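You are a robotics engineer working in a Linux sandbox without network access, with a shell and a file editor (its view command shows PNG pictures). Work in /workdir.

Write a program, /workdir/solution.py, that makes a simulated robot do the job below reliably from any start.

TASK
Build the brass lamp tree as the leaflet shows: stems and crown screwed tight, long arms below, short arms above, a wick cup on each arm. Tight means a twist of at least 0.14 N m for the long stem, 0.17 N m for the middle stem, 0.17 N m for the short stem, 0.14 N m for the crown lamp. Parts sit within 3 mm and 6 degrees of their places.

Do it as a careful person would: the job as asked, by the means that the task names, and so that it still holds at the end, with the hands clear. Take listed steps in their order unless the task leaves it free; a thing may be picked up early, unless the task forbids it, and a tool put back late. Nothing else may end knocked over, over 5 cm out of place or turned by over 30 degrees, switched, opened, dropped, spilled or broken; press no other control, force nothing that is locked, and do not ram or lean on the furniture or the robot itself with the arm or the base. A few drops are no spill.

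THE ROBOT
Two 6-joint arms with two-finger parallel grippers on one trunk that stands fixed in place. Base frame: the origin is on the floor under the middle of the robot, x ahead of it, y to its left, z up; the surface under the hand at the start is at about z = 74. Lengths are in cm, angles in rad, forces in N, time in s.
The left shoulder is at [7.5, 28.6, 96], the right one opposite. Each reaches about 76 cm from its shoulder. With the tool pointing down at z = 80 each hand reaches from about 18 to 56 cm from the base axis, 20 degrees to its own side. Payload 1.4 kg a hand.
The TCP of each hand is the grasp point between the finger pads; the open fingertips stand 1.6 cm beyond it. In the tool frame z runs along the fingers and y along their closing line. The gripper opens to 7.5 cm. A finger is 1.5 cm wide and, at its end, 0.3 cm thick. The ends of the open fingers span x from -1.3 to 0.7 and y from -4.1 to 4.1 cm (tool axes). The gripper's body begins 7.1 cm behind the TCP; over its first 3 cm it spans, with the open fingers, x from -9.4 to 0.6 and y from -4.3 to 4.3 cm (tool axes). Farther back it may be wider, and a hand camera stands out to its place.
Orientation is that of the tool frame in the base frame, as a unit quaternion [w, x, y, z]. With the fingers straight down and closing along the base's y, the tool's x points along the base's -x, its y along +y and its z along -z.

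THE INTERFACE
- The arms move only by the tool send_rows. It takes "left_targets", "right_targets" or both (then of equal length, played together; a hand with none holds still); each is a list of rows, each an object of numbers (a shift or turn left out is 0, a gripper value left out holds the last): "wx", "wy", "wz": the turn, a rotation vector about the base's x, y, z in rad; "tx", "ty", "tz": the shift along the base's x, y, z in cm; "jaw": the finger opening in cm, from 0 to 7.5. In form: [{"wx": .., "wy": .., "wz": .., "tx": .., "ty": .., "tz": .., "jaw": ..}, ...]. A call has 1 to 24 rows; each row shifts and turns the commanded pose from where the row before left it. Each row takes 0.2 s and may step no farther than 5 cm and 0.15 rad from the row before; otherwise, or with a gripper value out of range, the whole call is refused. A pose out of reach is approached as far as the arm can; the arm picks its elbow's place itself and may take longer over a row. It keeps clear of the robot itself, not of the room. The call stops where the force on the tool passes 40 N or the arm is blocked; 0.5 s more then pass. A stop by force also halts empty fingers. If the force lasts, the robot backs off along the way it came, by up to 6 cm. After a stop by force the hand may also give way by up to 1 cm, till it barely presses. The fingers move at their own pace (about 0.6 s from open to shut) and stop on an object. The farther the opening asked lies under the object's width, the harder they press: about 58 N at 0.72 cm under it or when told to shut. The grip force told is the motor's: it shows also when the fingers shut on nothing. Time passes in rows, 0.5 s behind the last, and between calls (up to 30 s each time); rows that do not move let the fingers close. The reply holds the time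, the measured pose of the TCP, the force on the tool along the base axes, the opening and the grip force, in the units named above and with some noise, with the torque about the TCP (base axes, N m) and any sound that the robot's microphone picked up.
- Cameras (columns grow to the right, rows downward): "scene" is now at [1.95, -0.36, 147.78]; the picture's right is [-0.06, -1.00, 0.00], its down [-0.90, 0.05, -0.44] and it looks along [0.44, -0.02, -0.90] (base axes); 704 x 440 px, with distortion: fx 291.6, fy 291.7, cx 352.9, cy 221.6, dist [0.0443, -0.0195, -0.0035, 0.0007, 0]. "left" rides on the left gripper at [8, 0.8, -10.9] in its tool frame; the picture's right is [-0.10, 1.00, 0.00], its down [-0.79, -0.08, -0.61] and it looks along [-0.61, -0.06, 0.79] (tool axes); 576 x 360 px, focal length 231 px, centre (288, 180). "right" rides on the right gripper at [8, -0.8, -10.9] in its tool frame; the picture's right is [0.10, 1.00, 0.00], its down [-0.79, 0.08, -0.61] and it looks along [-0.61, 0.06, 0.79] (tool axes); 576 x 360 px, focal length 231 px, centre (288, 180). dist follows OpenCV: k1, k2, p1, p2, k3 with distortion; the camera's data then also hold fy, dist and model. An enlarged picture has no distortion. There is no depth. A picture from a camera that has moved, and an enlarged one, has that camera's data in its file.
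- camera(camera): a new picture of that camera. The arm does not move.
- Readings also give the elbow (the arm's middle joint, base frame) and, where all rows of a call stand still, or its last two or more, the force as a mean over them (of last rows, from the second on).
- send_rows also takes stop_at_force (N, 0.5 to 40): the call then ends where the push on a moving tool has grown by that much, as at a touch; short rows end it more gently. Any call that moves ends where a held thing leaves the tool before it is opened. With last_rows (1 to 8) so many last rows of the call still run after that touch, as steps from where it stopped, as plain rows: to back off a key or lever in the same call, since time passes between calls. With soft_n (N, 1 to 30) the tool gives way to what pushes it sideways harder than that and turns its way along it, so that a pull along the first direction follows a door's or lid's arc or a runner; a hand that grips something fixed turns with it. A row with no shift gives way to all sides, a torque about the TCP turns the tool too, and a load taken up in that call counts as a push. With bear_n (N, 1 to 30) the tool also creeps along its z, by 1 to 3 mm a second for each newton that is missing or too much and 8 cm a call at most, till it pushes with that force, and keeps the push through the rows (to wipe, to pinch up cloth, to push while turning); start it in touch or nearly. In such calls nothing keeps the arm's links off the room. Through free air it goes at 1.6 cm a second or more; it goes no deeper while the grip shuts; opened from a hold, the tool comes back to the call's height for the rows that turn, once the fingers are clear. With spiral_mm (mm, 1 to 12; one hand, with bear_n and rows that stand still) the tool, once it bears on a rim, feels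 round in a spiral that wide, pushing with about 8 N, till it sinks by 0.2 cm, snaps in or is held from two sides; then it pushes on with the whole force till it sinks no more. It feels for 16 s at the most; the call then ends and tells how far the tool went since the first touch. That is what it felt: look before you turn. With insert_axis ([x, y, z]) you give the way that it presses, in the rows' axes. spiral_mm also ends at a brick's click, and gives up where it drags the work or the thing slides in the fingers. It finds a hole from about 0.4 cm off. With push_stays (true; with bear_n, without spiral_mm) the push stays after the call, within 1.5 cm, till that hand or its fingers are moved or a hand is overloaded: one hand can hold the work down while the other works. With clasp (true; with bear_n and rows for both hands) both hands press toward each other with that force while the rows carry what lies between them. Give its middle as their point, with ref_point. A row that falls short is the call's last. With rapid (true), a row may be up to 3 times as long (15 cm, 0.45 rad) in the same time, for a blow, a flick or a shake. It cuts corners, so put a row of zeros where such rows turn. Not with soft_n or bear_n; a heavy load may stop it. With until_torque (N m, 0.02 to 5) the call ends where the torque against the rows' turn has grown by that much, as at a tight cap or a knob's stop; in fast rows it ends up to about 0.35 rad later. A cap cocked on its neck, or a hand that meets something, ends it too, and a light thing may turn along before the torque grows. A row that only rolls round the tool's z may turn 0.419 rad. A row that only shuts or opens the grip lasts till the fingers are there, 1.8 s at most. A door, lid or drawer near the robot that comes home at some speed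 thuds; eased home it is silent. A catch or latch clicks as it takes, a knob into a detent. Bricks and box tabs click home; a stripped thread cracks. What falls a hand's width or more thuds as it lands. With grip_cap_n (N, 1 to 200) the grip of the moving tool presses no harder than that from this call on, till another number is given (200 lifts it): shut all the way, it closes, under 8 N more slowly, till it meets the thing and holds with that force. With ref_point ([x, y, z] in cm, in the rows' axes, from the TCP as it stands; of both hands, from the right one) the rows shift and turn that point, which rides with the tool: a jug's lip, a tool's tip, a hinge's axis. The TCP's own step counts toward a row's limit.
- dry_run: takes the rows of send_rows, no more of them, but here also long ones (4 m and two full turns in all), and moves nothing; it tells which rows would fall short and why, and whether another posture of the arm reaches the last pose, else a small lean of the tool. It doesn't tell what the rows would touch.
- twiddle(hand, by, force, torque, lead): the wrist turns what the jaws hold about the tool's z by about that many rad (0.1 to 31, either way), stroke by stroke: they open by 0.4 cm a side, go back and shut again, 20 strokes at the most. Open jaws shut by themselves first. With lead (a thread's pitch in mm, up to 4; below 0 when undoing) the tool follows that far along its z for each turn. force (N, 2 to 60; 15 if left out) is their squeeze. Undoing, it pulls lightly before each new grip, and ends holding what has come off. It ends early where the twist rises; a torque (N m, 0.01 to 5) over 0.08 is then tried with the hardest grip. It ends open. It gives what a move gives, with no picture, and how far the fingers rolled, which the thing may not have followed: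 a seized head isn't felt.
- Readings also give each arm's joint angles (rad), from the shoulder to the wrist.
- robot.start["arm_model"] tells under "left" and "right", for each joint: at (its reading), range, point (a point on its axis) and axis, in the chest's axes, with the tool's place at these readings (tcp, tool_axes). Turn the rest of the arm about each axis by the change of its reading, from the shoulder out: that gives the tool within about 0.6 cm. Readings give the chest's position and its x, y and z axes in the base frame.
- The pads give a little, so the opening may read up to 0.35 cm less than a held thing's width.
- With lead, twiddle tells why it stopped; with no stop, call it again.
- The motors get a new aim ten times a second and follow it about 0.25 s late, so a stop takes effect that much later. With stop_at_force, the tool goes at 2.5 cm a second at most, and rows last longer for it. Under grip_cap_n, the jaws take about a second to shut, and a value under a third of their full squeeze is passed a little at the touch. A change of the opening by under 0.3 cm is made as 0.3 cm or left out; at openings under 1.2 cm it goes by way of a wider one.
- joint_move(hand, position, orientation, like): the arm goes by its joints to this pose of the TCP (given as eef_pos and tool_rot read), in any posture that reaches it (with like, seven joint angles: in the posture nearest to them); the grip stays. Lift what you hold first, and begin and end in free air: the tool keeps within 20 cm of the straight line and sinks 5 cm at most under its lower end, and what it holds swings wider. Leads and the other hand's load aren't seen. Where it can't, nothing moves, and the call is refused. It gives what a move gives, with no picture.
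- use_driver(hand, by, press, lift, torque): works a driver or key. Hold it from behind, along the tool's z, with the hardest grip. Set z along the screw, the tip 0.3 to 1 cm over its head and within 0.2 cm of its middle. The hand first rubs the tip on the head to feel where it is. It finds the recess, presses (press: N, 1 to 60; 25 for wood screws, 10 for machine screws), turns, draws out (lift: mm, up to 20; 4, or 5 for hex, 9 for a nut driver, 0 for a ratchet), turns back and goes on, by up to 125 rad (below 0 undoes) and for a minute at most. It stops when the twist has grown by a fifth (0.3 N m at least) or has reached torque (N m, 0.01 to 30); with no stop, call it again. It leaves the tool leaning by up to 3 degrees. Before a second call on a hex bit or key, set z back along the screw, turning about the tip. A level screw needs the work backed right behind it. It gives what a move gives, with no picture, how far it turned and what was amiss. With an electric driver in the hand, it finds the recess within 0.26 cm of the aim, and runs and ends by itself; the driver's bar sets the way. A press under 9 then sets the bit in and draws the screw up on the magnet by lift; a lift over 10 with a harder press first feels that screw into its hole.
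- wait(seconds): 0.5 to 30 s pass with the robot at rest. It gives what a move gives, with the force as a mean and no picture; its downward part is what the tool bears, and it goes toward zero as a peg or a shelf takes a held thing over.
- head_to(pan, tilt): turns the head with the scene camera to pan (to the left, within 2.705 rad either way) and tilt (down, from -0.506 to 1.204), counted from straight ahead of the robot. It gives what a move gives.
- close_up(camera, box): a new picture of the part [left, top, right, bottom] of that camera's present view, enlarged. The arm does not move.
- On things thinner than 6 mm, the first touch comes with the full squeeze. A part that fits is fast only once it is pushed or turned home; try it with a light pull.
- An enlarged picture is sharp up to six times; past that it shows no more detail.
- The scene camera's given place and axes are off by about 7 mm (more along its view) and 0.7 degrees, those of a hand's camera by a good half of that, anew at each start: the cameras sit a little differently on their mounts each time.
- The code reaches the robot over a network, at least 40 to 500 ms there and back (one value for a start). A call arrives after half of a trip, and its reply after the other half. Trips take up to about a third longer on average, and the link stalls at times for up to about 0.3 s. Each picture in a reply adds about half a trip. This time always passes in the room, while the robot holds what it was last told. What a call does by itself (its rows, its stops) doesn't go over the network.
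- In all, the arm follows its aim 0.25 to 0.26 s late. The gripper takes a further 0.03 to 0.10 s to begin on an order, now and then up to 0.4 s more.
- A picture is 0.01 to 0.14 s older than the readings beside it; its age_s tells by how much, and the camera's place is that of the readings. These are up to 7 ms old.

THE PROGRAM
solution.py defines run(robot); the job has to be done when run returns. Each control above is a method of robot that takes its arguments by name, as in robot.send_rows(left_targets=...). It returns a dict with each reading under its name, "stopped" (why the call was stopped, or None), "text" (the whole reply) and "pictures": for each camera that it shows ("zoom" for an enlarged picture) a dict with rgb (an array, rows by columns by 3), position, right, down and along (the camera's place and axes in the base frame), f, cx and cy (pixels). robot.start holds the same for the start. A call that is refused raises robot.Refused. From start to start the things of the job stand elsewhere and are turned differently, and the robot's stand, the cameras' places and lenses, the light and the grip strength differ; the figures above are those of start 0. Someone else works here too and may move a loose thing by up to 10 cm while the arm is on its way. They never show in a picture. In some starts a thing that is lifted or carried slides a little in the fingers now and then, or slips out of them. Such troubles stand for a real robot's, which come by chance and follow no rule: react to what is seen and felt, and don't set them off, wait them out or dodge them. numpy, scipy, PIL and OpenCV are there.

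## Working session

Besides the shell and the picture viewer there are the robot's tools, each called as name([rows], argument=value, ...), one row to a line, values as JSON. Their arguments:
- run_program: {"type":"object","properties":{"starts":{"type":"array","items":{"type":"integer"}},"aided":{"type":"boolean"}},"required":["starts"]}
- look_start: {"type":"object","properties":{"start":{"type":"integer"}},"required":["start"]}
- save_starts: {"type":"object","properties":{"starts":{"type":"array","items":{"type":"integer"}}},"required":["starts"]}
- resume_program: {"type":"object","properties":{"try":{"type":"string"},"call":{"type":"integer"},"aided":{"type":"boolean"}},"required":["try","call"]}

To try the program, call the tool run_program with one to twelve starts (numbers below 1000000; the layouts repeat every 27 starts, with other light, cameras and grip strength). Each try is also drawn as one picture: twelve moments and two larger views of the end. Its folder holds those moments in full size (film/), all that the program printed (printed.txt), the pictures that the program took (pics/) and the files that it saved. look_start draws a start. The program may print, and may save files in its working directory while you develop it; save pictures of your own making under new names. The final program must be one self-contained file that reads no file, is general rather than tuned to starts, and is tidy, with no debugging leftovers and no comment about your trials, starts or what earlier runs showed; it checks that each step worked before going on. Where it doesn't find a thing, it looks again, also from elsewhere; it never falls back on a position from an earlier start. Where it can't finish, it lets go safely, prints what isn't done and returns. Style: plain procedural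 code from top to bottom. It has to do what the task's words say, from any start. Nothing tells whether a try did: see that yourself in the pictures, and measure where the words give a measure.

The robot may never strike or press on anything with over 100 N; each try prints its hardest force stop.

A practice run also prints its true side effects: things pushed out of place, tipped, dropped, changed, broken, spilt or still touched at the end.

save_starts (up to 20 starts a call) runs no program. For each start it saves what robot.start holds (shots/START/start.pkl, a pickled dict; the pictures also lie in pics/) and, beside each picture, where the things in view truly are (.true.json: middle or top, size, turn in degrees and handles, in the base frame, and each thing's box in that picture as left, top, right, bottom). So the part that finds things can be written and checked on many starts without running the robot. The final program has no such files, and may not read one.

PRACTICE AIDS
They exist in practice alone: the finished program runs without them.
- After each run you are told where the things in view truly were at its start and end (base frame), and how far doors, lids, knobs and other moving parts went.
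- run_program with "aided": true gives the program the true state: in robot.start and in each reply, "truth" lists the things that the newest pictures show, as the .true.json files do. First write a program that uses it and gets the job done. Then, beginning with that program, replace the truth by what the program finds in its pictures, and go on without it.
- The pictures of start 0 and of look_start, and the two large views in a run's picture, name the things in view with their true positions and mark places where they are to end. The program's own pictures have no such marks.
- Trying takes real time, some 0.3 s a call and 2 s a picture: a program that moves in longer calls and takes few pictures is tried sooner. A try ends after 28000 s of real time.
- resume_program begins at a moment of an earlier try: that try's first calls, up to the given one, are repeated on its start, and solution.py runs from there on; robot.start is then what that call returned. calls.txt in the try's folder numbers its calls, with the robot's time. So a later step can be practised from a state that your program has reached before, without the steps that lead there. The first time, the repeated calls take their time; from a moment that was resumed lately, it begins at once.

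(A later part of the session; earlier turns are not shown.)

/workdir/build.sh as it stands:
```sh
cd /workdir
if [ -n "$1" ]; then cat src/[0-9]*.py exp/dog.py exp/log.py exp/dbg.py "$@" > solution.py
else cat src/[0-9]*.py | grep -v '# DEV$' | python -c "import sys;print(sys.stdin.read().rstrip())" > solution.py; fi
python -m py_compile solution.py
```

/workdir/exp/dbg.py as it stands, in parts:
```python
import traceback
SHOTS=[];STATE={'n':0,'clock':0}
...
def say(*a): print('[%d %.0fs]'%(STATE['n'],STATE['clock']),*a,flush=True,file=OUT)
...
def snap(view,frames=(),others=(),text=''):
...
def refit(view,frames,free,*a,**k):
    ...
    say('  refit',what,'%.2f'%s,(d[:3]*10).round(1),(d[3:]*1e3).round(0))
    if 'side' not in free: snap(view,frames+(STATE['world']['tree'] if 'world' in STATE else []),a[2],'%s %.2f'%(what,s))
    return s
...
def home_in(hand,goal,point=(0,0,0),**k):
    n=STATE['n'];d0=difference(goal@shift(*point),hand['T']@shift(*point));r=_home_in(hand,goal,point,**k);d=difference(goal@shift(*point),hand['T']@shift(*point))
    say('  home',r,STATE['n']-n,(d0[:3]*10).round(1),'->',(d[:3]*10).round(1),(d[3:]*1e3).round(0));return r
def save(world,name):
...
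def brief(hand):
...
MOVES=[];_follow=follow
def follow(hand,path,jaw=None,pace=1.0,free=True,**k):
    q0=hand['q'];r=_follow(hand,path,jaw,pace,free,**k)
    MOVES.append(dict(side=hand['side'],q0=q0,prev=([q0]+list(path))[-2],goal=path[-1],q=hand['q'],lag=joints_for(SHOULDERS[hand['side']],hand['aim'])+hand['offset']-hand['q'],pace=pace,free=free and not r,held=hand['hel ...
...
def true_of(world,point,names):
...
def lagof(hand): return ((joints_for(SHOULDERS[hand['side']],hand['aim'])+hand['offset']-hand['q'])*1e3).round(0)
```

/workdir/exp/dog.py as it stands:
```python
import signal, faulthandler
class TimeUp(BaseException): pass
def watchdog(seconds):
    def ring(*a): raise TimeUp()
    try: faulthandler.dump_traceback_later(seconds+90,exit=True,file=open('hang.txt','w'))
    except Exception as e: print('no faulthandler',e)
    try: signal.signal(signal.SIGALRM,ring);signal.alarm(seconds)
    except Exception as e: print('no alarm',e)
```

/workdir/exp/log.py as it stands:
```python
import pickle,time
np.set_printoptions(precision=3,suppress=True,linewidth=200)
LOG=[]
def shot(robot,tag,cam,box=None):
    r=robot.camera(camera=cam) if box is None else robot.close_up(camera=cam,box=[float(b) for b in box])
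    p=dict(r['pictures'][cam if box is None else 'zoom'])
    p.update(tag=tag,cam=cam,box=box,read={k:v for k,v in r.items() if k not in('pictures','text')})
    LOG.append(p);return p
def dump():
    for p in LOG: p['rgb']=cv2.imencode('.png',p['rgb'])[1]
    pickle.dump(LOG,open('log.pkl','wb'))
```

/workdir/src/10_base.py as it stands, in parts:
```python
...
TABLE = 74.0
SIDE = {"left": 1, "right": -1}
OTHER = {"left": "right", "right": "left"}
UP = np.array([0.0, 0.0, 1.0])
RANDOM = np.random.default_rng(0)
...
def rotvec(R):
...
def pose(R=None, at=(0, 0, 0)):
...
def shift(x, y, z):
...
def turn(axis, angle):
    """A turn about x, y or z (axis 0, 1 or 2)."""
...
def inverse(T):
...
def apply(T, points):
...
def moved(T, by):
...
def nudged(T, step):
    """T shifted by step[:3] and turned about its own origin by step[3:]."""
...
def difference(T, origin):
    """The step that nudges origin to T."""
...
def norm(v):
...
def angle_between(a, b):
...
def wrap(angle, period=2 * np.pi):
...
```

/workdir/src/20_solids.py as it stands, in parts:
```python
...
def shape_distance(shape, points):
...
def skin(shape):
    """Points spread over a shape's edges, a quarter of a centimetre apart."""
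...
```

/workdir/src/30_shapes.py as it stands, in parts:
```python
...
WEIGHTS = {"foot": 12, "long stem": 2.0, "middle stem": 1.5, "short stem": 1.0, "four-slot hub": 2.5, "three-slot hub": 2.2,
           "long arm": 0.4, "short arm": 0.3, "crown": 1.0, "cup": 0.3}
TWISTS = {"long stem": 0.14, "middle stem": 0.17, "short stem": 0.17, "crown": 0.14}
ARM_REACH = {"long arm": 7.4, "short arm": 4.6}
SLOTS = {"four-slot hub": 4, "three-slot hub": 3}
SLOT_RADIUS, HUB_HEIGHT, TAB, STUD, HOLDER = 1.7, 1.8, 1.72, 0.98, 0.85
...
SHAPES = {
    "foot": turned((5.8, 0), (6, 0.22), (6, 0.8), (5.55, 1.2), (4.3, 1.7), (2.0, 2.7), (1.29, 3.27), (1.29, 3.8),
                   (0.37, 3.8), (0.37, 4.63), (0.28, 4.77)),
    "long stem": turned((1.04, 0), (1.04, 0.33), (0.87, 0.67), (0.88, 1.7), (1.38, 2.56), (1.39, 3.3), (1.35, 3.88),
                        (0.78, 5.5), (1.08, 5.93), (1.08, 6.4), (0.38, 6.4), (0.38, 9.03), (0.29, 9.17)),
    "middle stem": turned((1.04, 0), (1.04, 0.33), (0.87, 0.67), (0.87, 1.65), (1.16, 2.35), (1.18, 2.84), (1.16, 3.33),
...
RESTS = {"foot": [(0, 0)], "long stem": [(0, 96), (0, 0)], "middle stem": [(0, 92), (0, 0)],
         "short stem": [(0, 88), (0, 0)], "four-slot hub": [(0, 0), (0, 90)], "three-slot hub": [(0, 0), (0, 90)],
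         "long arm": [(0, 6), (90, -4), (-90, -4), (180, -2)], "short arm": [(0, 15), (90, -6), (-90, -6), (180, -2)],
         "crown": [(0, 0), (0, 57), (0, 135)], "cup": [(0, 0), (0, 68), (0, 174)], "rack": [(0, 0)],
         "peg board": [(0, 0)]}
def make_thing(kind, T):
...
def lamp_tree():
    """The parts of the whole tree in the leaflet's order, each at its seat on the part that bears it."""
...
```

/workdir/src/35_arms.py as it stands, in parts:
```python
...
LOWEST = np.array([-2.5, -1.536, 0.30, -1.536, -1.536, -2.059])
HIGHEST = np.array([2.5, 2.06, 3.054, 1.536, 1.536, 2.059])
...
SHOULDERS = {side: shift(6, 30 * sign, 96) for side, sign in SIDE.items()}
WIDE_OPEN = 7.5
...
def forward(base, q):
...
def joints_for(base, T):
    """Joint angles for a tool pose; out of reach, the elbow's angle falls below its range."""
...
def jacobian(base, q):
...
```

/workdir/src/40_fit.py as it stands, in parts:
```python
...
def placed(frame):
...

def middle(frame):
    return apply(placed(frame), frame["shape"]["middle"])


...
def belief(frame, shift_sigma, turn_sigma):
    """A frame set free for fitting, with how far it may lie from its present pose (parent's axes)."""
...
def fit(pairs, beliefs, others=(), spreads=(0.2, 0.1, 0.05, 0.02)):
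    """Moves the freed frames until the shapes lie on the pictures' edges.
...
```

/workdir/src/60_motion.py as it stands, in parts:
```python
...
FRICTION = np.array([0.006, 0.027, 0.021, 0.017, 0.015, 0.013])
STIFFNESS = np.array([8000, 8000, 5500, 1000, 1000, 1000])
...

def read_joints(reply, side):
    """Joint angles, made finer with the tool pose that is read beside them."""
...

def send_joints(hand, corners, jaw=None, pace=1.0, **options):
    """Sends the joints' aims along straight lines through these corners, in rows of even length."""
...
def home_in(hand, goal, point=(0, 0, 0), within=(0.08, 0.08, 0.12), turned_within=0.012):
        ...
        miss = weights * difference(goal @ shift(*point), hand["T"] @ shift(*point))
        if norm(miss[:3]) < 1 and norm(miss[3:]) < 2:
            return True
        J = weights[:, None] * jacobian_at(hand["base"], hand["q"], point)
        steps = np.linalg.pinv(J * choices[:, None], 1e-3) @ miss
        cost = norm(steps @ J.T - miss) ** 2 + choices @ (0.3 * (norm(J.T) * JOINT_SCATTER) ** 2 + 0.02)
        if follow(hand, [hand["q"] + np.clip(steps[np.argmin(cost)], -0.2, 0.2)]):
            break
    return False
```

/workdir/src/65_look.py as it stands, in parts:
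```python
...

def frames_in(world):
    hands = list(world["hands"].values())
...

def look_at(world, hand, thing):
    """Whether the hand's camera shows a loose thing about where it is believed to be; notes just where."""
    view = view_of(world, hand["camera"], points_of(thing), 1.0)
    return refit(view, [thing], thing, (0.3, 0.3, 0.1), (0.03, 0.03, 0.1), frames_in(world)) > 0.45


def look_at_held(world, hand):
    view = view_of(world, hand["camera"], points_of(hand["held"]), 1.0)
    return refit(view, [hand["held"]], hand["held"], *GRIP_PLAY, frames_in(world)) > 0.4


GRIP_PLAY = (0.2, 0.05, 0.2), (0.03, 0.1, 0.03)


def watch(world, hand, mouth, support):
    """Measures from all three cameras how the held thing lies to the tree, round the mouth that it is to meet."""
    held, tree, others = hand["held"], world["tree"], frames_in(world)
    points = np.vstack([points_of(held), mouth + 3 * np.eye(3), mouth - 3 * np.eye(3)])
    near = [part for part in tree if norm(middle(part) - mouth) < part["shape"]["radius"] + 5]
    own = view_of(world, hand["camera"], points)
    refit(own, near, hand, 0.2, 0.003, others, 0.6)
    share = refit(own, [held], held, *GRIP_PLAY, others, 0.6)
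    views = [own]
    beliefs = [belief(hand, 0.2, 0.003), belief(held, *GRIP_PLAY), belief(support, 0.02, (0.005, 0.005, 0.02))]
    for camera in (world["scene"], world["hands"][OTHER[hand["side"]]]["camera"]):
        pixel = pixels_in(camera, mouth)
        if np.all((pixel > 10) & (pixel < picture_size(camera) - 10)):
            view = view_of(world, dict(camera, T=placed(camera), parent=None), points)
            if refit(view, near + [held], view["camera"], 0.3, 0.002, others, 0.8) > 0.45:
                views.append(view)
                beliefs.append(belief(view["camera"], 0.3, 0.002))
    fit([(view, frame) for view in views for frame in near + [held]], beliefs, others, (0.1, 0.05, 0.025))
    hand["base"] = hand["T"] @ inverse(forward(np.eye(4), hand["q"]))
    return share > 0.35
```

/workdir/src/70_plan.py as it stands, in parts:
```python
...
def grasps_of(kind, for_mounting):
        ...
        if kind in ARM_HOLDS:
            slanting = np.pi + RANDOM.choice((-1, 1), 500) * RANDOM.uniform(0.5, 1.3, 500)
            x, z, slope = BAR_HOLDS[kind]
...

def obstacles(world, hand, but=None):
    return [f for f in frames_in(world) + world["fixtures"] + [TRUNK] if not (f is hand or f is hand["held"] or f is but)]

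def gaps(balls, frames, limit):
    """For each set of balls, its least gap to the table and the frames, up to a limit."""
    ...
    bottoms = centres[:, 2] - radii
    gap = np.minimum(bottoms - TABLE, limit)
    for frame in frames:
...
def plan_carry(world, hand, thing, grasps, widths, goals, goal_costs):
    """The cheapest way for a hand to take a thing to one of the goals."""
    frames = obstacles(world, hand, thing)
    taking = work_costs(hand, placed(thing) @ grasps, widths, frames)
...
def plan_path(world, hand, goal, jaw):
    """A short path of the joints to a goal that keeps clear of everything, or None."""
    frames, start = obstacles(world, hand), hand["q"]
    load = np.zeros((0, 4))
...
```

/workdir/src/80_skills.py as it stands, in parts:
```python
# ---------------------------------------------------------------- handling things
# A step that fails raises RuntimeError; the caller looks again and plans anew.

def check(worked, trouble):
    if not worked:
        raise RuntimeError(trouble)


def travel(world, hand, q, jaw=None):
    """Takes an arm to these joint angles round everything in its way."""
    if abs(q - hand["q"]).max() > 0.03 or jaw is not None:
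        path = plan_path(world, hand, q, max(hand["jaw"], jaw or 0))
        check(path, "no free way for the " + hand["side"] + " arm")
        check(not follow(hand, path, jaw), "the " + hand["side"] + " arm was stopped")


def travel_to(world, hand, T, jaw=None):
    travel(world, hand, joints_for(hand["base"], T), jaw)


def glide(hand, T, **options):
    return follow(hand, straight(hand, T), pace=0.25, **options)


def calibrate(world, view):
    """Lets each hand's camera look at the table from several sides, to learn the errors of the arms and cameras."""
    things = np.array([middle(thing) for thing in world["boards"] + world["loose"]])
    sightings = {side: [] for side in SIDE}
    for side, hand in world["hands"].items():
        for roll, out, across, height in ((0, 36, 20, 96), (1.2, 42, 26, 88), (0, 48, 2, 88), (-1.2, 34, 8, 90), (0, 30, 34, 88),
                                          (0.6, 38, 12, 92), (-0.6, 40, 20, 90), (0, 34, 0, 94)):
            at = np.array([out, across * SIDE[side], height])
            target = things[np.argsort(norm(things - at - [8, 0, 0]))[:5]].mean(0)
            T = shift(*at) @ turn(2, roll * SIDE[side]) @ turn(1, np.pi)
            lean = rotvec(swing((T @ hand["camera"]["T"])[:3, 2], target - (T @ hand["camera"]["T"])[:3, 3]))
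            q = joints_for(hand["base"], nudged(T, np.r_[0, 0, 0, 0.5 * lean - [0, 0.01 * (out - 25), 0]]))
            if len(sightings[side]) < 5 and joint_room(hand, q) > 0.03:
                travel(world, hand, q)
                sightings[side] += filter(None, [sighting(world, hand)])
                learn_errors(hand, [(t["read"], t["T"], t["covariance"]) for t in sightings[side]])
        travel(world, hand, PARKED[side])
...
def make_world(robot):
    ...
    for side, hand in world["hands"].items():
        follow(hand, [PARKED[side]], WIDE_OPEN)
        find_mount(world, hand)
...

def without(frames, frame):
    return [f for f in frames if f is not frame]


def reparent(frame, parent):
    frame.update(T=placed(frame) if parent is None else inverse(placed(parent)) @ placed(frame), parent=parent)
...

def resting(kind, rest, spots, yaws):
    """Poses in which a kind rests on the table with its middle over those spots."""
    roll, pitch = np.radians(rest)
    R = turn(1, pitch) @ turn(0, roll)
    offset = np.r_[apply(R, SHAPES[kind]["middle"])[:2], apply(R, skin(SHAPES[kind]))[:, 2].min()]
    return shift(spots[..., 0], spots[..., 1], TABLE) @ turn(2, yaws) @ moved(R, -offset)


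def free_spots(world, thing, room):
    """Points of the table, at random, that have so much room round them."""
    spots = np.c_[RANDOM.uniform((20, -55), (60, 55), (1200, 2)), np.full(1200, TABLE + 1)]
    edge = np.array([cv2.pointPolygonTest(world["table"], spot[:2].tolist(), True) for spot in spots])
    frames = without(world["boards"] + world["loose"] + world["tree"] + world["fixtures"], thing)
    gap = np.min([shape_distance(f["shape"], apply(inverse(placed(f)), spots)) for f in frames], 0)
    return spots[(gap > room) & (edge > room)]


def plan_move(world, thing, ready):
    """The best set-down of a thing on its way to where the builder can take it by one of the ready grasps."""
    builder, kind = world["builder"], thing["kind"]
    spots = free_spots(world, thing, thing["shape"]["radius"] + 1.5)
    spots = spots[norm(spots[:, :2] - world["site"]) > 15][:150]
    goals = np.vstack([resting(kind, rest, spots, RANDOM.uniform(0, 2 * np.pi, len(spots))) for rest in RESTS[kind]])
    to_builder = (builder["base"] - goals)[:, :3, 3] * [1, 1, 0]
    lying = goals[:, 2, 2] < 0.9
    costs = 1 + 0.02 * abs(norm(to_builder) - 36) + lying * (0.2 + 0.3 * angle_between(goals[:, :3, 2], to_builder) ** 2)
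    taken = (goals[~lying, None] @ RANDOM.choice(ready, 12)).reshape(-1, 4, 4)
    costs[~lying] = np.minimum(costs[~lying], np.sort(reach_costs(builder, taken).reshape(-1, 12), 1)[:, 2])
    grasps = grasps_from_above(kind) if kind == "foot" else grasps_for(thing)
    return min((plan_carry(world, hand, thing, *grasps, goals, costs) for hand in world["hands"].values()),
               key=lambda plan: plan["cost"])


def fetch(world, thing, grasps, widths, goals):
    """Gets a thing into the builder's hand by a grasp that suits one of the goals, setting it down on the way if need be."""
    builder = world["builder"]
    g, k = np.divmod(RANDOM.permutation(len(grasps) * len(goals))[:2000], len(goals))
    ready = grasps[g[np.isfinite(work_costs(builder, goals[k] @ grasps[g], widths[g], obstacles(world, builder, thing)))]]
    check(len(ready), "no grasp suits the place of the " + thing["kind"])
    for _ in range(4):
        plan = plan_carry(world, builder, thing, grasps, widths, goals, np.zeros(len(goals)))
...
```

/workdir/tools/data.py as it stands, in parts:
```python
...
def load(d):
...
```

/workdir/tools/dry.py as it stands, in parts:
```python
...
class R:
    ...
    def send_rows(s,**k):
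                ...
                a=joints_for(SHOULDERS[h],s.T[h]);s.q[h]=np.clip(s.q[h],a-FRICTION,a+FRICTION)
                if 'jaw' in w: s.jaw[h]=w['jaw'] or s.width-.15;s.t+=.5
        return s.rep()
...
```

```bash
cd /workdir && cat > /tmp/e.py <<'E'
exec(open('/workdir/tools/ed.py').read())
fn('send','''
def send(hand, steps, **options):
    """Sends the tool's aim through poses, and the jaws to openings. Tells why it was stopped, if it was."""
    for first in range(0, len(steps), 24):
        rows = []
        for step in steps[first:first + 24]:
            if np.ndim(step):
                rows.append(dict(zip(("tx", "ty", "tz", "wx", "wy", "wz"), difference(step, hand["aim"]).tolist())))
                hand["aim"] = step
            else:
                rows.append({"jaw": float(step)})
        take_readings(hand, hand["robot"].send_rows(**{hand["side"] + "_targets": rows}, **options))
        if hand["reply"]["stopped"]:
            hand["aim"] = forward(SHOULDERS[hand["side"]], hand["q"] - hand["offset"])
            return hand["reply"]["stopped"]
    return None
''')
fn('send_joints','''
def aims_through(hand, corners, pace=1.0):
    """Aims of the tool, a row apart, that take the joints' aims along straight lines through these corners."""
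    base, aims = SHOULDERS[hand["side"]], []
    corners = np.clip([joints_for(base, hand["aim"]), *(corners - hand["offset"])], LOWEST - [0, 0, 0.05, 0, 0, 0], HIGHEST)
    for a, b in zip(corners, corners[1:]):
        J = jacobian(base, np.linspace(a, b, 9))
        count = int(max(norm(J[:, :3] @ (b - a)).max() / 4.6, norm(J[:, 3:] @ (b - a)).max() / 0.14) / pace) + 1
        aims += list(forward(base, np.linspace(a, b, count + 1)[1:]))
    return aims


def droop(hand, q, carrying=True):
    """How far the aims must lie from the joints to bear the arm and its load."""
    weight = WEIGHTS[hand["held"]["kind"]] * carrying if hand["held"] else 0
    return hand["bias"] + weight * jacobian(hand["base"], q)[2] / STIFFNESS
''')
fn('follow','''
def follow(hand, path, pace=1.0, free=True, carrying=True, before=(), **options):
    """Moves the joints through a path, making up for their friction; free says that the tool touches nothing."""
    corners, here, way = [], hand["q"], np.full(6, np.nan)
    for q in path:
        last_way, way = way, np.sign(q - here) * (abs(q - here) > 0.0005)
        lag = droop(hand, q, carrying) + way * hand["friction"]
        if np.any(way != last_way):
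            corners.append(here + lag)
        corners.append(q + lag)
        swept, here = abs(q - here), q
    check(not send(hand, [*before, *aims_through(hand, corners, pace)], rapid=pace > 1, **options),
          "the " + hand["side"] + " arm was stopped")
    if free:
        surprise = np.clip(here - hand["q"], -0.03, 0.03) * abs(way) * np.where(swept > 0.015, 0.8, 0.6)
        friction = np.clip(hand["friction"] + 0.35 * surprise * way, 0.5 * FRICTION, 1.8 * FRICTION)
        hand["bias"] = np.clip(hand["bias"] + surprise - way * (friction - hand["friction"]), -0.06, 0.06)
        hand["friction"] = friction
''')
fn('straight','''
def glide(hand, goal, pace=0.3, **options):
    """Takes the tool straight to a pose."""
    step = difference(goal, hand["T"])
    count = int(max(norm(step[:3]) / 2, norm(step[3:]) / 0.13)) + 1
    follow(hand, [joints_for(hand["base"], nudged(hand["T"], step * (k + 1) / count)) for k in range(count)], pace, **options)
''')
fn('relax','''
def set_jaws(hand, jaw, **options):
    """Aims the joints at where they stand, so that the arm neither presses nor springs, and moves the jaws."""
    aims = aims_through(hand, [hand["q"] + droop(hand, hand["q"], False)])
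    send(hand, [*aims, aims[-1], jaw], **options)
''')
sub('''        if follow(hand, [hand["q"] + np.clip(steps[np.argmin(cost)], -0.2, 0.2)]):
            break
    return False
''','''        follow(hand, [hand["q"] + np.clip(steps[np.argmin(cost)], -0.2, 0.2)])
''')
sub('''norm(miss[3:]) < 2:
            return True
''','''norm(miss[3:]) < 2:
            break
''')
sub('''def read_joints(''','''def check(worked, trouble):
    """A step that fails raises RuntimeError; the robot then looks again and plans anew."""
    if not worked:
        raise RuntimeError(trouble)


def read_joints(''')
s=open('/workdir/src/70_plan.py').read()
i=s.index('HOLDS_FROM_ABOVE') if 'HOLDS_FROM_ABOVE' in s else None
print(i)
fn('obstacles','''
def obstacles(world, but=None):
    return without(world["boards"] + world["loose"] + world["tree"] + world["fixtures"] + [TRUNK], but)
''')
sub('frames = obstacles(world, hand, thing)','frames = obstacles(world, thing)')
sub('frames, start = obstacles(world, hand), hand["q"]','frames, start = obstacles(world) + [world["hands"][OTHER[hand["side"]]]], hand["q"]')
sub('''def middle(frame):''','''def without(frames, frame):
    return [f for f in frames if f is not frame]


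def middle(frame):''')
s=open('/workdir/src/65_look.py').read()
i=s.index('def look_at(')
s=s[:i]+'''def look_at(world, hand, thing):
    """Whether the hand's camera shows a thing about where it is believed to be; notes just where."""
    view = view_of(world, hand["camera"], points_of(thing), 1.0)
    return refit(view, [thing], thing, *(GRIP_PLAY if thing is hand["held"] else TABLE_PLAY), frames_in(world)) > 0.45


def watch(world, hand, thing, play, part):
    """Measures from all three cameras how a thing lies to the seat of a part. Tells whether it was seen."""
    others, support = frames_in(world), part["parent"]
    seat = (placed(support) @ part["seat"])[:3, 3]
    points = np.vstack([points_of(thing), seat + 3 * np.eye(3), seat - 3 * np.eye(3)])
    near = [p for p in without(world["tree"], thing) if norm(middle(p) - seat) < p["shape"]["radius"] + 5]
    beliefs = [belief(hand, 0.15, 0.003), belief(thing, *play), belief(world["tree"][0], (0.1, 0.1, 0.01), (1e-4, 1e-4, 0.01))]
    if support["kind"] in SEAT_PLAY:
        beliefs.append(belief(support, *SEAT_PLAY[support["kind"]]))
    views = [view_of(world, hand["camera"], points)]
    refit(views[0], near, hand, 0.2, 0.003, others, 0.6)
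    share = refit(views[0], [thing], thing, *play, others, 0.6)
    for camera in (world["scene"], world["hands"][OTHER[hand["side"]]]["camera"]):
        pixel = pixels_in(camera, seat)
        if np.all((pixel > 10) & (pixel < picture_size(camera) - 10)):
            view = view_of(world, dict(camera, T=placed(camera), parent=None), points)
            given = belief(view["camera"], 0.2, 0.002)
            if refit(view, near + [thing], view["camera"], 0.2, 0.002, others, 0.8) > 0.45:
                views.append(view)
                beliefs.append(given)
    before = inverse(placed(support)) @ placed(thing)  # DEV
    shares, counts, _ = fit([(view, frame) for view in views for frame in near + [thing]], beliefs, others, (0.15, 0.08, 0.04, 0.025))
    say('  watch', len(views), '%.2f' % match(shares, counts), (10 * difference(inverse(placed(support)) @ placed(thing), before)[:3]).round(1))  # DEV
    for view in views: snap(view, near + [thing], others, 'w')  # DEV
    hand["base"] = hand["T"] @ inverse(forward(np.eye(4), hand["q"]))
    return share > 0.35


'''
s=s.replace('''def frames_in(world):''','''# How far a thing may lie from where it is believed to be: the spreads of its shift and of its turn.
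GRIP_PLAY = (0.2, 0.05, 0.2), (0.03, 0.1, 0.03)
TABLE_PLAY = (0.3, 0.3, 0.08), (0.03, 0.03, 0.1)
SEAT_PLAY = {"four-slot hub": (0.01, (0.001, 0.001, 0.05)), "three-slot hub": (0.01, (0.001, 0.001, 0.05)),
             "long arm": (0.02, 0.015), "short arm": (0.02, 0.015)}


def frames_in(world):''')
open('/workdir/src/65_look.py','w').write(s)
E
python /tmp/e.py
python - <<'E'
s=open('/workdir/src/80_skills.py').read()
i=s.index('def calibrate');j=s.index('def without')
keep=s[i:j].replace('follow(hand, [PARKED[side]], WIDE_OPEN)','follow(hand, [PARKED[side]], free=False, before=[WIDE_OPEN])')
open('/workdir/src/75_setup.py','w').write('''# ---------------------------------------------------------------- getting about

def travel(world, hand, q, jaw=None):
    """Takes an arm to these joint angles round everything in its way; the other arm makes room if need be."""
    jaw = hand["jaw"] if jaw is None else jaw
    if abs(q - hand["q"]).max() < 0.05 and abs(jaw - hand["jaw"]) < 0.3:
        return
    other, widest, path = world["hands"][OTHER[hand["side"]]], max(jaw, hand["jaw"]), None
    if gaps(body_balls(hand, q, widest), [other], 6, floor=0) > 5:
        path = plan_path(world, hand, q, widest)
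    if not path and abs(q - PARKED[hand["side"]]).max() > 0:
        travel(world, other, PARKED[other["side"]])
    path = path or plan_path(world, hand, q, widest) or plan_path(world, hand, q, widest)
    check(path, "no free way for the " + hand["side"] + " arm")
    hand["bias"] = hand["bias"] / 2
    follow(hand, path, free=False, before=[jaw] * (jaw != hand["jaw"]))


def travel_to(world, hand, T, jaw=None):
    travel(world, hand, joints_for(hand["base"], T), jaw)


def viewpoint(world, hand, target, distance, steepness, heading=None):
    """Joint angles at which a hand's camera looks at a point from about that far, that steeply and that way."""
    count = 1500
    headings = RANDOM.uniform(0, 2 * np.pi, count)
    farther, steeper, rolls = RANDOM.normal(0, 0.25, (3, count)) * [[0.6], [1], [3]]
    cameras = (shift(*target) @ turn(2, headings - np.pi / 2) @ turn(0, -np.pi / 2 - steepness - steeper)
               @ shift(0, 0, -distance * (1 + abs(farther))) @ turn(2, rolls) @ turn(0, -0.25))
    q = joints_for(hand["base"], cameras @ inverse(hand["camera"]["T"]))
    costs = abs(farther) + abs(steeper) + 0.1 * abs(rolls) + (0 if heading is None else 0.5 * abs(wrap(headings - heading)))
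    q = q[np.argsort(costs)]
    q = q[joint_room(hand, q) > 0.06][:100]
    q = q[gaps(body_balls(hand, q, WIDE_OPEN), obstacles(world), 4) > 3] if len(q) else q
    check(len(q), "the " + hand["side"] + " camera can't get a view")
    return q[0]


'''+keep)
s=open('/workdir/src/70_plan.py').read()
s=s.replace('def gaps(balls, frames, limit):','def gaps(balls, frames, limit, floor=TABLE):').replace('np.minimum(bottoms - TABLE, limit)','np.minimum(bottoms - floor, limit)')
s+='''def resting(kind, rest, spots, yaws):
    """Poses in which a kind rests on the table with its middle over those spots."""
    roll, pitch = np.radians(rest)
    R = turn(1, pitch) @ turn(0, roll)
    offset = np.r_[apply(R, SHAPES[kind]["middle"])[:2], apply(R, skin(SHAPES[kind]))[:, 2].min()]
    return shift(spots[..., 0], spots[..., 1], TABLE) @ turn(2, yaws) @ moved(R, -offset)


def free_spots(world, frames, room):
    """Points of the table, at random, that lie so far from its edge and from the frames."""
    spots = np.c_[RANDOM.uniform((20, -58), (60, 55), (2000, 2)), np.full(2000, TABLE + 1)]
    edge = np.array([cv2.pointPolygonTest(world["table"], spot[:2].tolist(), True) for spot in spots])
    gap = np.min([shape_distance(f["shape"], apply(inverse(placed(f)), spots)) for f in frames], 0)
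    return spots[(gap > room) & (edge > room)]


def spare_places(world, thing):
    """Poses on the table, well away from the tree's site, in which a thing could be set down."""
    spots = free_spots(world, obstacles(world, thing), thing["shape"]["radius"] + 2)
    spots = spots[norm(spots[:, :2] - world["site"]) > 16][:200]
    return np.vstack([resting(thing["kind"], rest, spots, RANDOM.uniform(0, 2 * np.pi, len(spots)))
                      for rest in RESTS[thing["kind"]] if max(rest) < 130])


def plan_move(world, thing, ready):
    """The best set-down of a thing on its way to where the builder can take it by one of the ready grasps."""
    builder, goals = world["builder"], spare_places(world, thing)
    to_builder = (builder["base"] - goals)[:, :3, 3] * [1, 1, 0]
    lying = goals[:, 2, 2] < 0.9
    costs = 1 + 0.02 * abs(norm(to_builder) - 36) + lying * (0.6 + 0.3 * angle_between(goals[:, :3, 2], to_builder) ** 2)
    taken = (goals[~lying, None] @ RANDOM.choice(ready, 12)).reshape(-1, 4, 4)
    costs[~lying] = np.minimum(costs[~lying], np.sort(reach_costs(builder, taken).reshape(-1, 12), 1)[:, 2])
    return min((plan_carry(world, hand, thing, *grasps_for(thing), goals, costs) for hand in world["hands"].values()),
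               key=lambda plan: plan["cost"])


def plan_stroke(hand, part):
    """The longest run of tool poses by which a hand, from above, can turn a part clockwise."""
    grip = apply(placed(part), (0, 0, HOLDS[part["kind"]][-1][0]))
    x, y, _ = grip - hand["base"][:3, 3]
    angles, best = np.arctan2(y, x) + np.arange(2.3, -2.3, -0.05), []
    for lean in (0, 0.1, 0.2, 0.3):
        T = shift(*grip) @ turn(2, angles) @ turn(1, np.pi - lean) @ shift(0, 0, -0.4)
        able = joint_room(hand, joints_for(hand["base"], moved(T, 0.5 * UP))) > 0.07
        run = max(np.split(np.arange(len(T)), np.flatnonzero(~able)), key=len)[1:]
        best = T[run] if len(run) > len(best) + 4 else best
    check(len(best) > 20, "the hand can't turn the " + part["kind"])
    return best


'''
open('/workdir/src/70_plan.py','w').write(s)
open('/workdir/src/80_skills.py','w').write('''# ---------------------------------------------------------------- handling things

FULL_GRIP, CROWN_GRIP = 200, 20


def reparent(frame, parent):
    frame.update(T=placed(frame) if parent is None else inverse(placed(parent)) @ placed(frame), parent=parent)


def pick(world, thing, plan):
    """Grips a loose thing as planned and lifts it."""
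    hand, grasp, name = plan["hand"], plan["grasp"], "the " + thing["kind"]
    say('PICK', name, hand['side'], middle(thing).round(1), 'up %.2f w %.2f lean %.0f cost %.2f' % (thing['T'][2, 2], plan['width'], np.degrees(np.arccos(-(thing['T'] @ grasp)[2, 2])), plan['cost']))  # DEV
    reset_base(hand)
    travel_to(world, hand, thing["T"] @ grasp @ shift(0, 0, -STAND_OFF), opening_for(plan["width"]))
    check(look_at(world, hand, thing), name + " is not where it was")
    home_in(hand, thing["T"] @ grasp @ shift(0, 0, -2.5), within=(0.3, 0.3, 0.8), turned_within=0.03)
    check(look_at(world, hand, thing), name + " is not before the fingers")
    glide(hand, thing["T"] @ grasp @ shift(0, 0, -0.15))
    home_in(hand, thing["T"] @ grasp, within=(0.13, 0.2, 0.15), turned_within=0.02)
    set_jaws(hand, 0, grip_cap_n=FULL_GRIP)
    say('  jaw', hand['jaw'])  # DEV
    check(abs(hand["jaw"] + 0.05 - plan["width"]) < 0.25, "the fingers missed " + name)
    world["loose"] = without(world["loose"], thing)
    thing.update(T=inverse(grasp), parent=hand)
    hand["held"] = thing
    above = moved(hand["T"], 3.5 * UP)
    glide(hand, above)
    home_in(hand, above, within=(2, 2, 1), turned_within=0.1)
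    check(look_at(world, hand, thing), name + " slipped")


def let_go(hand):
    """Opens the fingers and draws them back. Returns the thing that they held."""
    thing, hand["held"] = hand["held"], None
    reparent(thing, None)
    set_jaws(hand, opening_for(hand["jaw"]))
    glide(hand, hand["T"] @ shift(0, 0, -STAND_OFF))
    return thing


def set_down(world, hand, goal):
    """Stands the held thing on the table in that pose."""
    thing = hand["held"]
    say('SET DOWN', goal[:3, 3].round(1), 'up %.2f' % goal[2, 2])  # DEV
    travel_to(world, hand, moved(goal, 2.5 * UP) @ inverse(thing["T"]))
    check(look_at(world, hand, thing), "the " + thing["kind"] + " slipped")
    T = goal @ inverse(thing["T"])
    glide(hand, moved(T, 0.7 * UP))
    home_in(hand, moved(T, 0.5 * UP), within=(0.5, 0.5, 0.3))
    glide(hand, moved(hand["T"], (T[2, 3] - hand["T"][2, 3] - 0.4) * UP), free=False, carrying=False)
    world["loose"].append(let_go(hand))
    thing["T"] = moved(thing["T"], (TABLE - points_of(thing)[:, 2].min()) * UP)
    check(look_at(world, hand, thing), "the " + thing["kind"] + " did not stay as it was set down")


def fetch(world, thing, part, goals):
    """Gets a thing into the builder's hand by a grasp that suits one of the goals, setting it down on the way if need be."""
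    builder, (grasps, widths) = world["builder"], grasps_for(part, True)
    costs = work_costs(builder, RANDOM.choice(goals, len(grasps)) @ grasps, widths, obstacles(world, thing))
    check(np.isfinite(costs).any(), "no grasp suits the place of the " + thing["kind"])
    for _ in range(4):
        plan = plan_carry(world, builder, thing, *grasps_for(thing, True), goals, np.zeros(len(goals)))
        move = plan_move(world, thing, grasps[costs < costs.min() + 0.3]) if plan["cost"] > costs.min() + 0.8 else plan
        check(min(plan["cost"], move["cost"]) < np.inf, "no grasp reaches the " + thing["kind"])
        if plan["cost"] < move["cost"] + costs.min() + 0.5:
            pick(world, thing, plan)
            return plan["goal"]
        pick(world, thing, move)
        set_down(world, move["hand"], move["goal"])
    check(False, "the " + thing["kind"] + " does not come to hand")


def insert(world, hand, part):
    """Lowers the held thing onto the seat of a part, or onto the start of its thread."""
    thing, kind = hand["held"], part["kind"]
    rise = TAB if kind in ARM_REACH else STUD + HUB_HEIGHT * (kind in SLOTS)
    tip = shift(0, 0, -TAB * (kind in ARM_REACH))
    depth = 0.4 if kind in TWISTS else rise

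    def mouth():
        return placed(part["parent"]) @ part["seat"] @ shift(0, 0, rise) @ tip

    def tool_at(x, y, z):
        return mouth() @ shift(x, y, z) @ inverse(thing["T"] @ tip)

    def tip_place():
        return (inverse(mouth()) @ placed(thing) @ tip)[:3, 3]

    def by_shoulder(q, up):
        return q + [0, up / jacobian_at(hand["base"], q, (thing["T"] @ tip)[:3, 3])[2, 1], 0, 0, 0, 0]

    def tell(text): say(' ', text, (10 * tip_place()).round(1), (1e3 * difference(placed(thing) @ tip, mouth())[3:]).round(0), brief(hand))  # DEV
    say('INSERT', kind, 'lean %.0f' % np.degrees(np.arccos(-tool_at(0, 0, 0)[2, 2])))  # DEV
    travel_to(world, hand, tool_at(0, 0, 1.8))
    check(watch(world, hand, thing, GRIP_PLAY, part), "the " + kind + " slipped")
    for aside in 0.08 * np.array([(0, 0), (0, 0), (0, 1), (0, -1), (1, 0), (-1, 0)]):
        for k in range(3):
            over = forward(hand["base"], by_shoulder(joints_for(hand["base"], tool_at(*aside, 0)), 0.35))
            if k and norm(((over - hand["T"]) @ thing["T"] @ tip)[:2, 3]) < 0.06:
                break
            home_in(hand, over, (thing["T"] @ tip)[:3, 3], (0.04, 0.04, 0.15))
            if k < 2:
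                check(watch(world, hand, thing, GRIP_PLAY, part), "the " + kind + " slipped")
        tell('over')  # DEV
        follow(hand, [by_shoulder(hand["q"], -0.7 - tip_place()[2])], 0.06, free=False)
        tell('down')  # DEV
        if tip_place()[2] < -0.25:
            break
        follow(hand, [by_shoulder(hand["q"], 0.6)], 0.2, free=False)
    check(tip_place()[2] < -0.25, "the " + kind + " does not go in")
    for push in (0.4, 1.2, 2.4):
        glide(hand, tool_at(0, 0, -depth - push), 0.15, free=False, carrying=False)
        tell('pushed')  # DEV
        if tip_place()[2] < 0.1 - depth:
            break


def mount(world, thing, part):
    """Puts a loose thing in as a part of the tree, and sees that it sits there."""
    hand, kind = world["builder"], part["kind"]
    turns = 1 if kind in ARM_REACH else SLOTS.get(kind, 24)
    fetch(world, thing, part, placed(part["parent"]) @ part["seat"] @ turn(2, np.arange(turns) * 2 * np.pi / turns))
    travel(world, world["hands"][OTHER[hand["side"]]], world["lookout"], WIDE_OPEN)
    insert(world, hand, part)
    part["T"] = inverse(placed(part["parent"])) @ let_go(hand)["T"]
    world["tree"].append(part)
    seen = watch(world, hand, part, ((0.1, 0.1, 0.3), 0.05), part)
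    off = inverse(part["seat"]) @ part["T"]
    say('PLACED', kind, seen, (10 * off[:3, 3]).round(1), (1e3 * rotvec(off[:3, :3])).round(0))  # DEV


def screw_down(world, part):
    """Turns a part home, stroke by stroke, until two strokes in a row meet more than the twist asked for."""
    hand, kind = world["builder"], part["kind"]
    width = HOLDS[kind][-1][1]
    wide = min(width + 2.5, WIDE_OPEN)
    travel_to(world, hand, plan_stroke(hand, part)[0] @ shift(0, 0, -3), wide)
    check(watch(world, hand, part, ((0.1, 0.1, 0.3), 0.05), part), "the " + kind + " is not on its thread")
    stroke, twists = plan_stroke(hand, part), []
    home_in(hand, stroke[0] @ shift(0, 0, -2), within=(0.4, 0.4, 1), turned_within=0.03)
    glide(hand, stroke[0])
    for k in range(14):
        sunk = min(0.09 * k, 0.5) + np.linspace(0, 0.2, len(stroke))
        q = joints_for(hand["base"], moved(stroke, -sunk[:, None] * UP))
        follow(hand, list(q[:0:-4][::-1]), 1.5, free=False, before=[0], grip_cap_n=CROWN_GRIP if kind == "crown" else FULL_GRIP)
        check(abs(hand["jaw"] - width) < 0.4, "the fingers missed the " + kind)
        twists.append(hand["reply"][hand["side"] + "_wrist_torque"][2])
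        say('  stroke', k, '%.1f' % (len(q) * .05), brief(hand), lagof(hand), true_of(world, middle(part), ('foot', 'stem', 'hub', 'crown')) if k > 3 else '')  # DEV
        if len(twists) > 2 and min(twists[-2:]) > min(twists) + TWISTS[kind]:
            break
        follow(hand, list(q[:-1:6][::-1]), 2.3, free=False, before=[wide])
    set_jaws(hand, wide)
    glide(hand, hand["T"] @ shift(0, 0, -3))
    part["T"] = part["seat"]
    seen = watch(world, hand, part, ((0.03, 0.03, 0.3), 0.01), part)
    off = inverse(part["seat"]) @ part["T"]
    say('SCREWED', kind, seen, (10 * off[:3, 3]).round(1), (1e3 * rotvec(off[:3, :3])).round(0), np.round(twists, 2))  # DEV


''')
E
```

```text
None
```

```bash
cd /workdir && cat > src/90_main.py <<'E'
# ---------------------------------------------------------------- building the tree

ELBOW_ROOM = 13


def choose_site(world):
    """Settles which hand builds the tree and where: near its shoulder, with few parts in the way or out of its reach."""
    spots = free_spots(world, world["boards"] + world["fixtures"], 6.8)[:, :2]
    parts = np.array([middle(thing)[:2] for thing in world["loose"] if thing["kind"] != "foot"])
    crowding = np.clip((ELBOW_ROOM + 1 - cdist(spots, parts)), 0, 1).sum(1)
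    costs = np.array([crowding + ((norm(spots - base[:2, 3]) - 31) / 4.5) ** 4 + np.sum(norm(parts - base[:2, 3]) > 60)
                      for base in SHOULDERS.values()])
    side, best = np.unravel_index(np.argmin(costs), costs.shape)
    world.update(builder=list(world["hands"].values())[side], site=spots[best])
    x, y = world["site"] - world["builder"]["base"][:2, 3]
    helper = world["hands"][OTHER[world["builder"]["side"]]]
    world["lookout"] = viewpoint(world, helper, (*world["site"], TABLE + 14), 40, 0.35, np.arctan2(y, x) - 1.6 * SIDE[helper["side"]])
    say('SITE', world['builder']['side'], world['site'].round(1), 'D %.1f crowd %.1f cost %.1f' % (np.hypot(x, y), crowding[best], costs.min()), (forward(helper['base'], world['lookout']) @ helper['camera']['T'])[:3, 3].round(0))  # DEV


def move_aside(world, thing):
    grasps = grasps_for(make_thing(thing["kind"], np.eye(4)), True)[0]
    move = plan_move(world, thing, grasps[grasps[:, 2, 2] < -0.85])
    check(move["cost"] < np.inf, "no grasp reaches the " + thing["kind"])
    pick(world, thing, move)
    set_down(world, move["hand"], move["goal"])


def stand_foot(world, foot, part):
    """Clears the site and stands the foot there."""
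    for thing in without(world["loose"], foot):
        if norm(middle(thing)[:2] - world["site"]) < ELBOW_ROOM:
            move_aside(world, thing)
    goals = shift(*world["site"], TABLE) @ turn(2, np.arange(24) * np.pi / 12)
    plan = min((plan_carry(world, hand, foot, *grasps_for(foot), goals, np.zeros(24)) for hand in world["hands"].values()),
               key=lambda p: p["cost"])
    check(plan["cost"] < np.inf, "no grasp reaches the foot")
    pick(world, foot, plan)
    set_down(world, plan["hand"], plan["goal"])
    part["T"] = shift(*foot["T"][:2, 3], TABLE)
    world.update(loose=without(world["loose"], foot), tree=[part])


def turn_seat(world, hub):
    """Turns the lower hub's slots half away from the builder, and one of the upper hub's midway between two of them."""
    x, y, _ = apply(inverse(placed(hub["parent"])), world["builder"]["base"][:3, 3])
    if hub["kind"] == "three-slot hub":
        x, y, _ = (inverse(placed(hub["parent"])) @ placed(world["tree"][2]))[:3, 0]
    hub["T"] = hub["seat"] = shift(*hub["seat"][:3, 3]) @ turn(2, np.arctan2(y, x) + np.pi / 4)


def add_part(world, part):
    thing = min((t for t in world["loose"] if t["kind"] == part["kind"]),
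                key=lambda t: norm(middle(t)[:2] - world["site"]) + 100 * t["troubles"])
    if part["kind"] == "foot":
        stand_foot(world, thing, part)
        return
    if part["kind"] in SLOTS:
        turn_seat(world, part)
    mount(world, thing, part)
    if part["kind"] in TWISTS:
        screw_down(world, part)


E
python - <<'E'
exec(open('/workdir/tools/ed.py').read())
sub('RANDOM.uniform(0.5, 1.3, 500)','RANDOM.uniform(0.5, 1.6, 900)');sub('RANDOM.choice((-1, 1), 500)','RANDOM.choice((-1, 1), 900)')
s=open('/workdir/exp/dbg.py').read()
s=s.replace("def follow(hand,path,jaw=None,pace=1.0,free=True,**k):\n    q0=hand['q'];r=_follow(hand,path,jaw,pace,free,**k)","def follow(hand,path,pace=1.0,free=True,**k):\n    q0=hand['q'];r=_follow(hand,path,pace,free,**k)")
s=s.replace("    if 'side' not in free: snap(view,frames+(STATE['world']['tree'] if 'world' in STATE else []),a[2],'%s %.2f'%(what,s))","    if sys._getframe(1).f_code.co_name!='watch': snap(view,frames,a[2],'%s %.2f'%(what,s))").replace('import traceback','import traceback,sys')
s=s.replace("say('  home',r,","say('  home',")
open('/workdir/exp/dbg.py','w').write(s)
E
cat > exp/e9.py <<'E'
LIMIT=2400;UPTO=21
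def trial(robot):
    world=STATE['world']=make_world(robot);world['parts']=lamp_tree()
    say(len(world['loose']),missing_kinds(world));choose_site(world)
    for k,part in enumerate(world['parts'][:UPTO]):
        save(world,'w%d'%k);add_part(world,part)
    save(world,'wend')
    for h in SIDE: travel(world,world['hands'][h],PARKED[h])
E
cat > tools/dry_more.py <<'E'
def true_of(*a): return ''
_sr=R.send_rows
def send_rows(s,**k):
    out=_sr(s,**k)
    for h in SIDE: out[h+'_wrist_torque']=[0,0,.1+.3*(STATE.get('strokes',0)>11)]
    if k.get('rapid'): STATE['strokes']=STATE.get('strokes',0)+1
    return out
R.send_rows=send_rows
_sd=screw_down
def screw_down(w,p): STATE['strokes']=0;r.width=HOLDS[p['kind']][-1][1];return _sd(w,p)
for k in WEIGHTS: WEIGHTS[k]=0
_lg=let_go
def watch(w,h,t,play,part):
    if t is part: part['T']=part['seat']
    return True
E
bash build.sh exp/e9.py && timeout 300 python tools/dry.py 13 | cut -c1-200
```

```text
=== layout 13
Traceback (most recent call last):
  File "/workdir/solution.py", line 1954, in run
    try: trial(Spy(robot))
         ~~~~~^^^^^^^^^^^^
  File "/workdir/solution.py", line 1972, in trial
    world=STATE['world']=make_world(robot);world['parts']=lamp_tree()
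                         ~~~~~~~~~~^^^^^^^
  File "/workdir/solution.py", line 1646, in make_world
    follow(hand, [PARKED[side]], free=False, before=[WIDE_OPEN])
    ~~~~~~^^^^^^^^^^^^^^^^^^^^^^^^^^^^^^^^^^^^^^^^^^^^^^^^^^^^^^
  File "/workdir/solution.py", line 1960, in follow
    q0=hand['q'];r=_follow(hand,path,pace,free,**k)
                   ~~~~~~~^^^^^^^^^^^^^^^^^^^^^^^^^
  File "/workdir/solution.py", line 1108, in follow
    check(not send(hand, [*before, *aims_through(hand, corners, pace)], rapid=pace > 1, **options),
              ~~~~^^^^^^^^^^^^^^^^^^^^^^^^^^^^^^^^^^^^^^^^^^^^^^^^^^^^^^^^^^^^^^^^^^^^^^^^^^^^^^^^
  File "/workdir/solution.py", line 1074, in send
    take_readings(hand, hand["robot"].send_rows(**{hand["side"] + "_targets": rows}, **options))
                        ~~~~~~~~~~~~~~~~~~~~~~~^^^^^^^^^^^^^^^^^^^^^^^^^^^^^^^^^^^^^^^^^^^^^^^^
  File "/workdir/solution.py", line 1908, in call
    out=getattr(s.r,n)(**k);STATE['n']+=1;STATE['clock']=out.get('clock',STATE['clock'])
  File "<string>", line 4, in send_rows
  File "/workdir/tools/dry.py", line 19, in send_rows
    d=np.array([w[a] for a in('tx','ty','tz','wx','wy','wz')]);m=3 if k.get('rapid') else 1;assert norm(d[:3])<5*m and norm(d[3:])<.15*m,d;s.T[h]=nudged(s.T[h],d);s.t+=.2
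                ~^^^
KeyError: 'tx'
[0 0s] cpu 0
```

```bash
cd /workdir && sed -i "s/w\[a\] for a in/w.get(a,0) for a in/; s/s.width-.15/s.width/" tools/dry.py && timeout 300 python tools/dry.py 13 | cut -c1-200 | grep -v "PLACED\|SCREWED"
```

```text
=== layout 13
[16 48s] 21 []
[16 48s] SITE right [ 34.1 -51.4] D 35.3 crowd 0.0 cost 8.9 [ 55. -18.  95.]
[16 48s] PICK the foot right [49.1  3.7 76.4] up 1.00 w 2.60 lean 22 cost 0.07
Traceback (most recent call last):
  File "/workdir/solution.py", line 1954, in run
    try: trial(Spy(robot))
         ~~~~~^^^^^^^^^^^^
  File "/workdir/solution.py", line 1975, in trial
    save(world,'w%d'%k);add_part(world,part)
                        ~~~~~~~~^^^^^^^^^^^^
  File "/workdir/solution.py", line 1874, in add_part
    stand_foot(world, thing, part)
    ~~~~~~~~~~^^^^^^^^^^^^^^^^^^^^
  File "/workdir/solution.py", line 1856, in stand_foot
    pick(world, foot, plan)
    ~~~~^^^^^^^^^^^^^^^^^^^
  File "/workdir/tools/dry.py", line 31, in pick
    def pick(w,t,p): r.width=p['width'];return _pick(w,t,p)
                                               ~~~~~^^^^^^^
  File "/workdir/solution.py", line 1673, in pick
    travel_to(world, hand, thing["T"] @ grasp @ shift(0, 0, -STAND_OFF), opening_for(plan["width"]))
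    ~~~~~~~~~^^^^^^^^^^^^^^^^^^^^^^^^^^^^^^^^^^^^^^^^^^^^^^^^^^^^^^^^^^^^^^^^^^^^^^^^^^^^^^^^^^^^^^^
  File "/workdir/solution.py", line 1599, in travel_to
    travel(world, hand, joints_for(hand["base"], T), jaw)
    ~~~~~~^^^^^^^^^^^^^^^^^^^^^^^^^^^^^^^^^^^^^^^^^^^^^^^
  File "/workdir/solution.py", line 1595, in travel
    follow(hand, path, free=False, before=[jaw] * (jaw != hand["jaw"]))
                                          ~~~~~~^~~~~~~~~~~~~~~~~~~~~~
TypeError: can't multiply sequence by non-int of type 'numpy.bool'
[16 48s] cpu 1
```

```bash
cd /workdir && python - <<'E'
exec(open('/workdir/tools/ed.py').read())
sub('before=[jaw] * (jaw != hand["jaw"]))','before=[jaw] if abs(jaw - hand["jaw"]) > 0.3 else [])')
sub('''    x, y = world["site"] - world["builder"]["base"][:2, 3]
    helper = world["hands"][OTHER[world["builder"]["side"]]]
    world["lookout"] = viewpoint(world, helper, (*world["site"], TABLE + 14), 40, 0.35, np.arctan2(y, x) - 1.6 * SIDE[helper["side"]])
''','''    helper = world["hands"][OTHER[world["builder"]["side"]]]
    x, y = world["site"] - (38, 20 * SIDE[helper["side"]])
    world["lookout"] = viewpoint(world, helper, (*world["site"], TABLE + 14), max(np.hypot(x, y), 40), 0.3, np.arctan2(y, x))
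''')
sub("(np.hypot(x, y), crowding","(norm(world['site'] - world['builder']['base'][:2, 3]), crowding")
sub("0, 1).sum(1)\n    costs = np.array([crowding","0, 1).sum(1) + 0.03 * abs(spots[:, 1])\n    costs = np.array([crowding")
E
bash build.sh exp/e9.py; timeout 300 python tools/dry.py 13 | cut -c1-200 | grep -v "PLACED\|SCREWED"
```

```text
=== layout 13
[16 48s] 21 []
[16 48s] SITE right [ 34.9 -40.7] D 30.8 crowd 2.2 cost 10.2 [ 34.  14. 118.]
[16 48s] PICK the cup right [ 41.1 -38.4  75.5] up 1.00 w 3.90 lean 1 cost 0.00
[22 60s] SET DOWN [ 33.5 -22.1  74. ] up 1.00
[27 70s] PICK the foot right [49.1  3.7 76.4] up 1.00 w 2.60 lean 26 cost 0.05
[32 81s] SET DOWN [ 34.9 -40.7  74. ] up 1.00
[37 92s] PICK the long stem left [49.4 32.6 75.3] up -0.12 w 2.16 lean 47 cost 0.73
[43 104s] SET DOWN [51.9 -2.5 74. ] up 1.00
[48 115s] PICK the long stem right [51.9 -2.5 78.6] up 1.00 w 2.78 lean 28 cost 0.03
[58 145s] INSERT long stem lean 28
Traceback (most recent call last):
  File "/workdir/solution.py", line 1954, in run
    try: trial(Spy(robot))
         ~~~~~^^^^^^^^^^^^
  File "/workdir/solution.py", line 1975, in trial
    save(world,'w%d'%k);add_part(world,part)
                        ~~~~~~~~^^^^^^^^^^^^
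  File "/workdir/solution.py", line 1878, in add_part
    mount(world, thing, part)
    ~~~~~^^^^^^^^^^^^^^^^^^^^
  File "/workdir/solution.py", line 1783, in mount
    insert(world, hand, part)
    ~~~~~~^^^^^^^^^^^^^^^^^^^
  File "/workdir/solution.py", line 1760, in insert
    home_in(hand, over, (thing["T"] @ tip)[:3, 3], (0.04, 0.04, 0.15))
    ~~~~~~~^^^^^^^^^^^^^^^^^^^^^^^^^^^^^^^^^^^^^^^^^^^^^^^^^^^^^^^^^^^
TypeError: home_in() takes from 2 to 3 positional arguments but 4 were given
[59 150s] cpu 1
```

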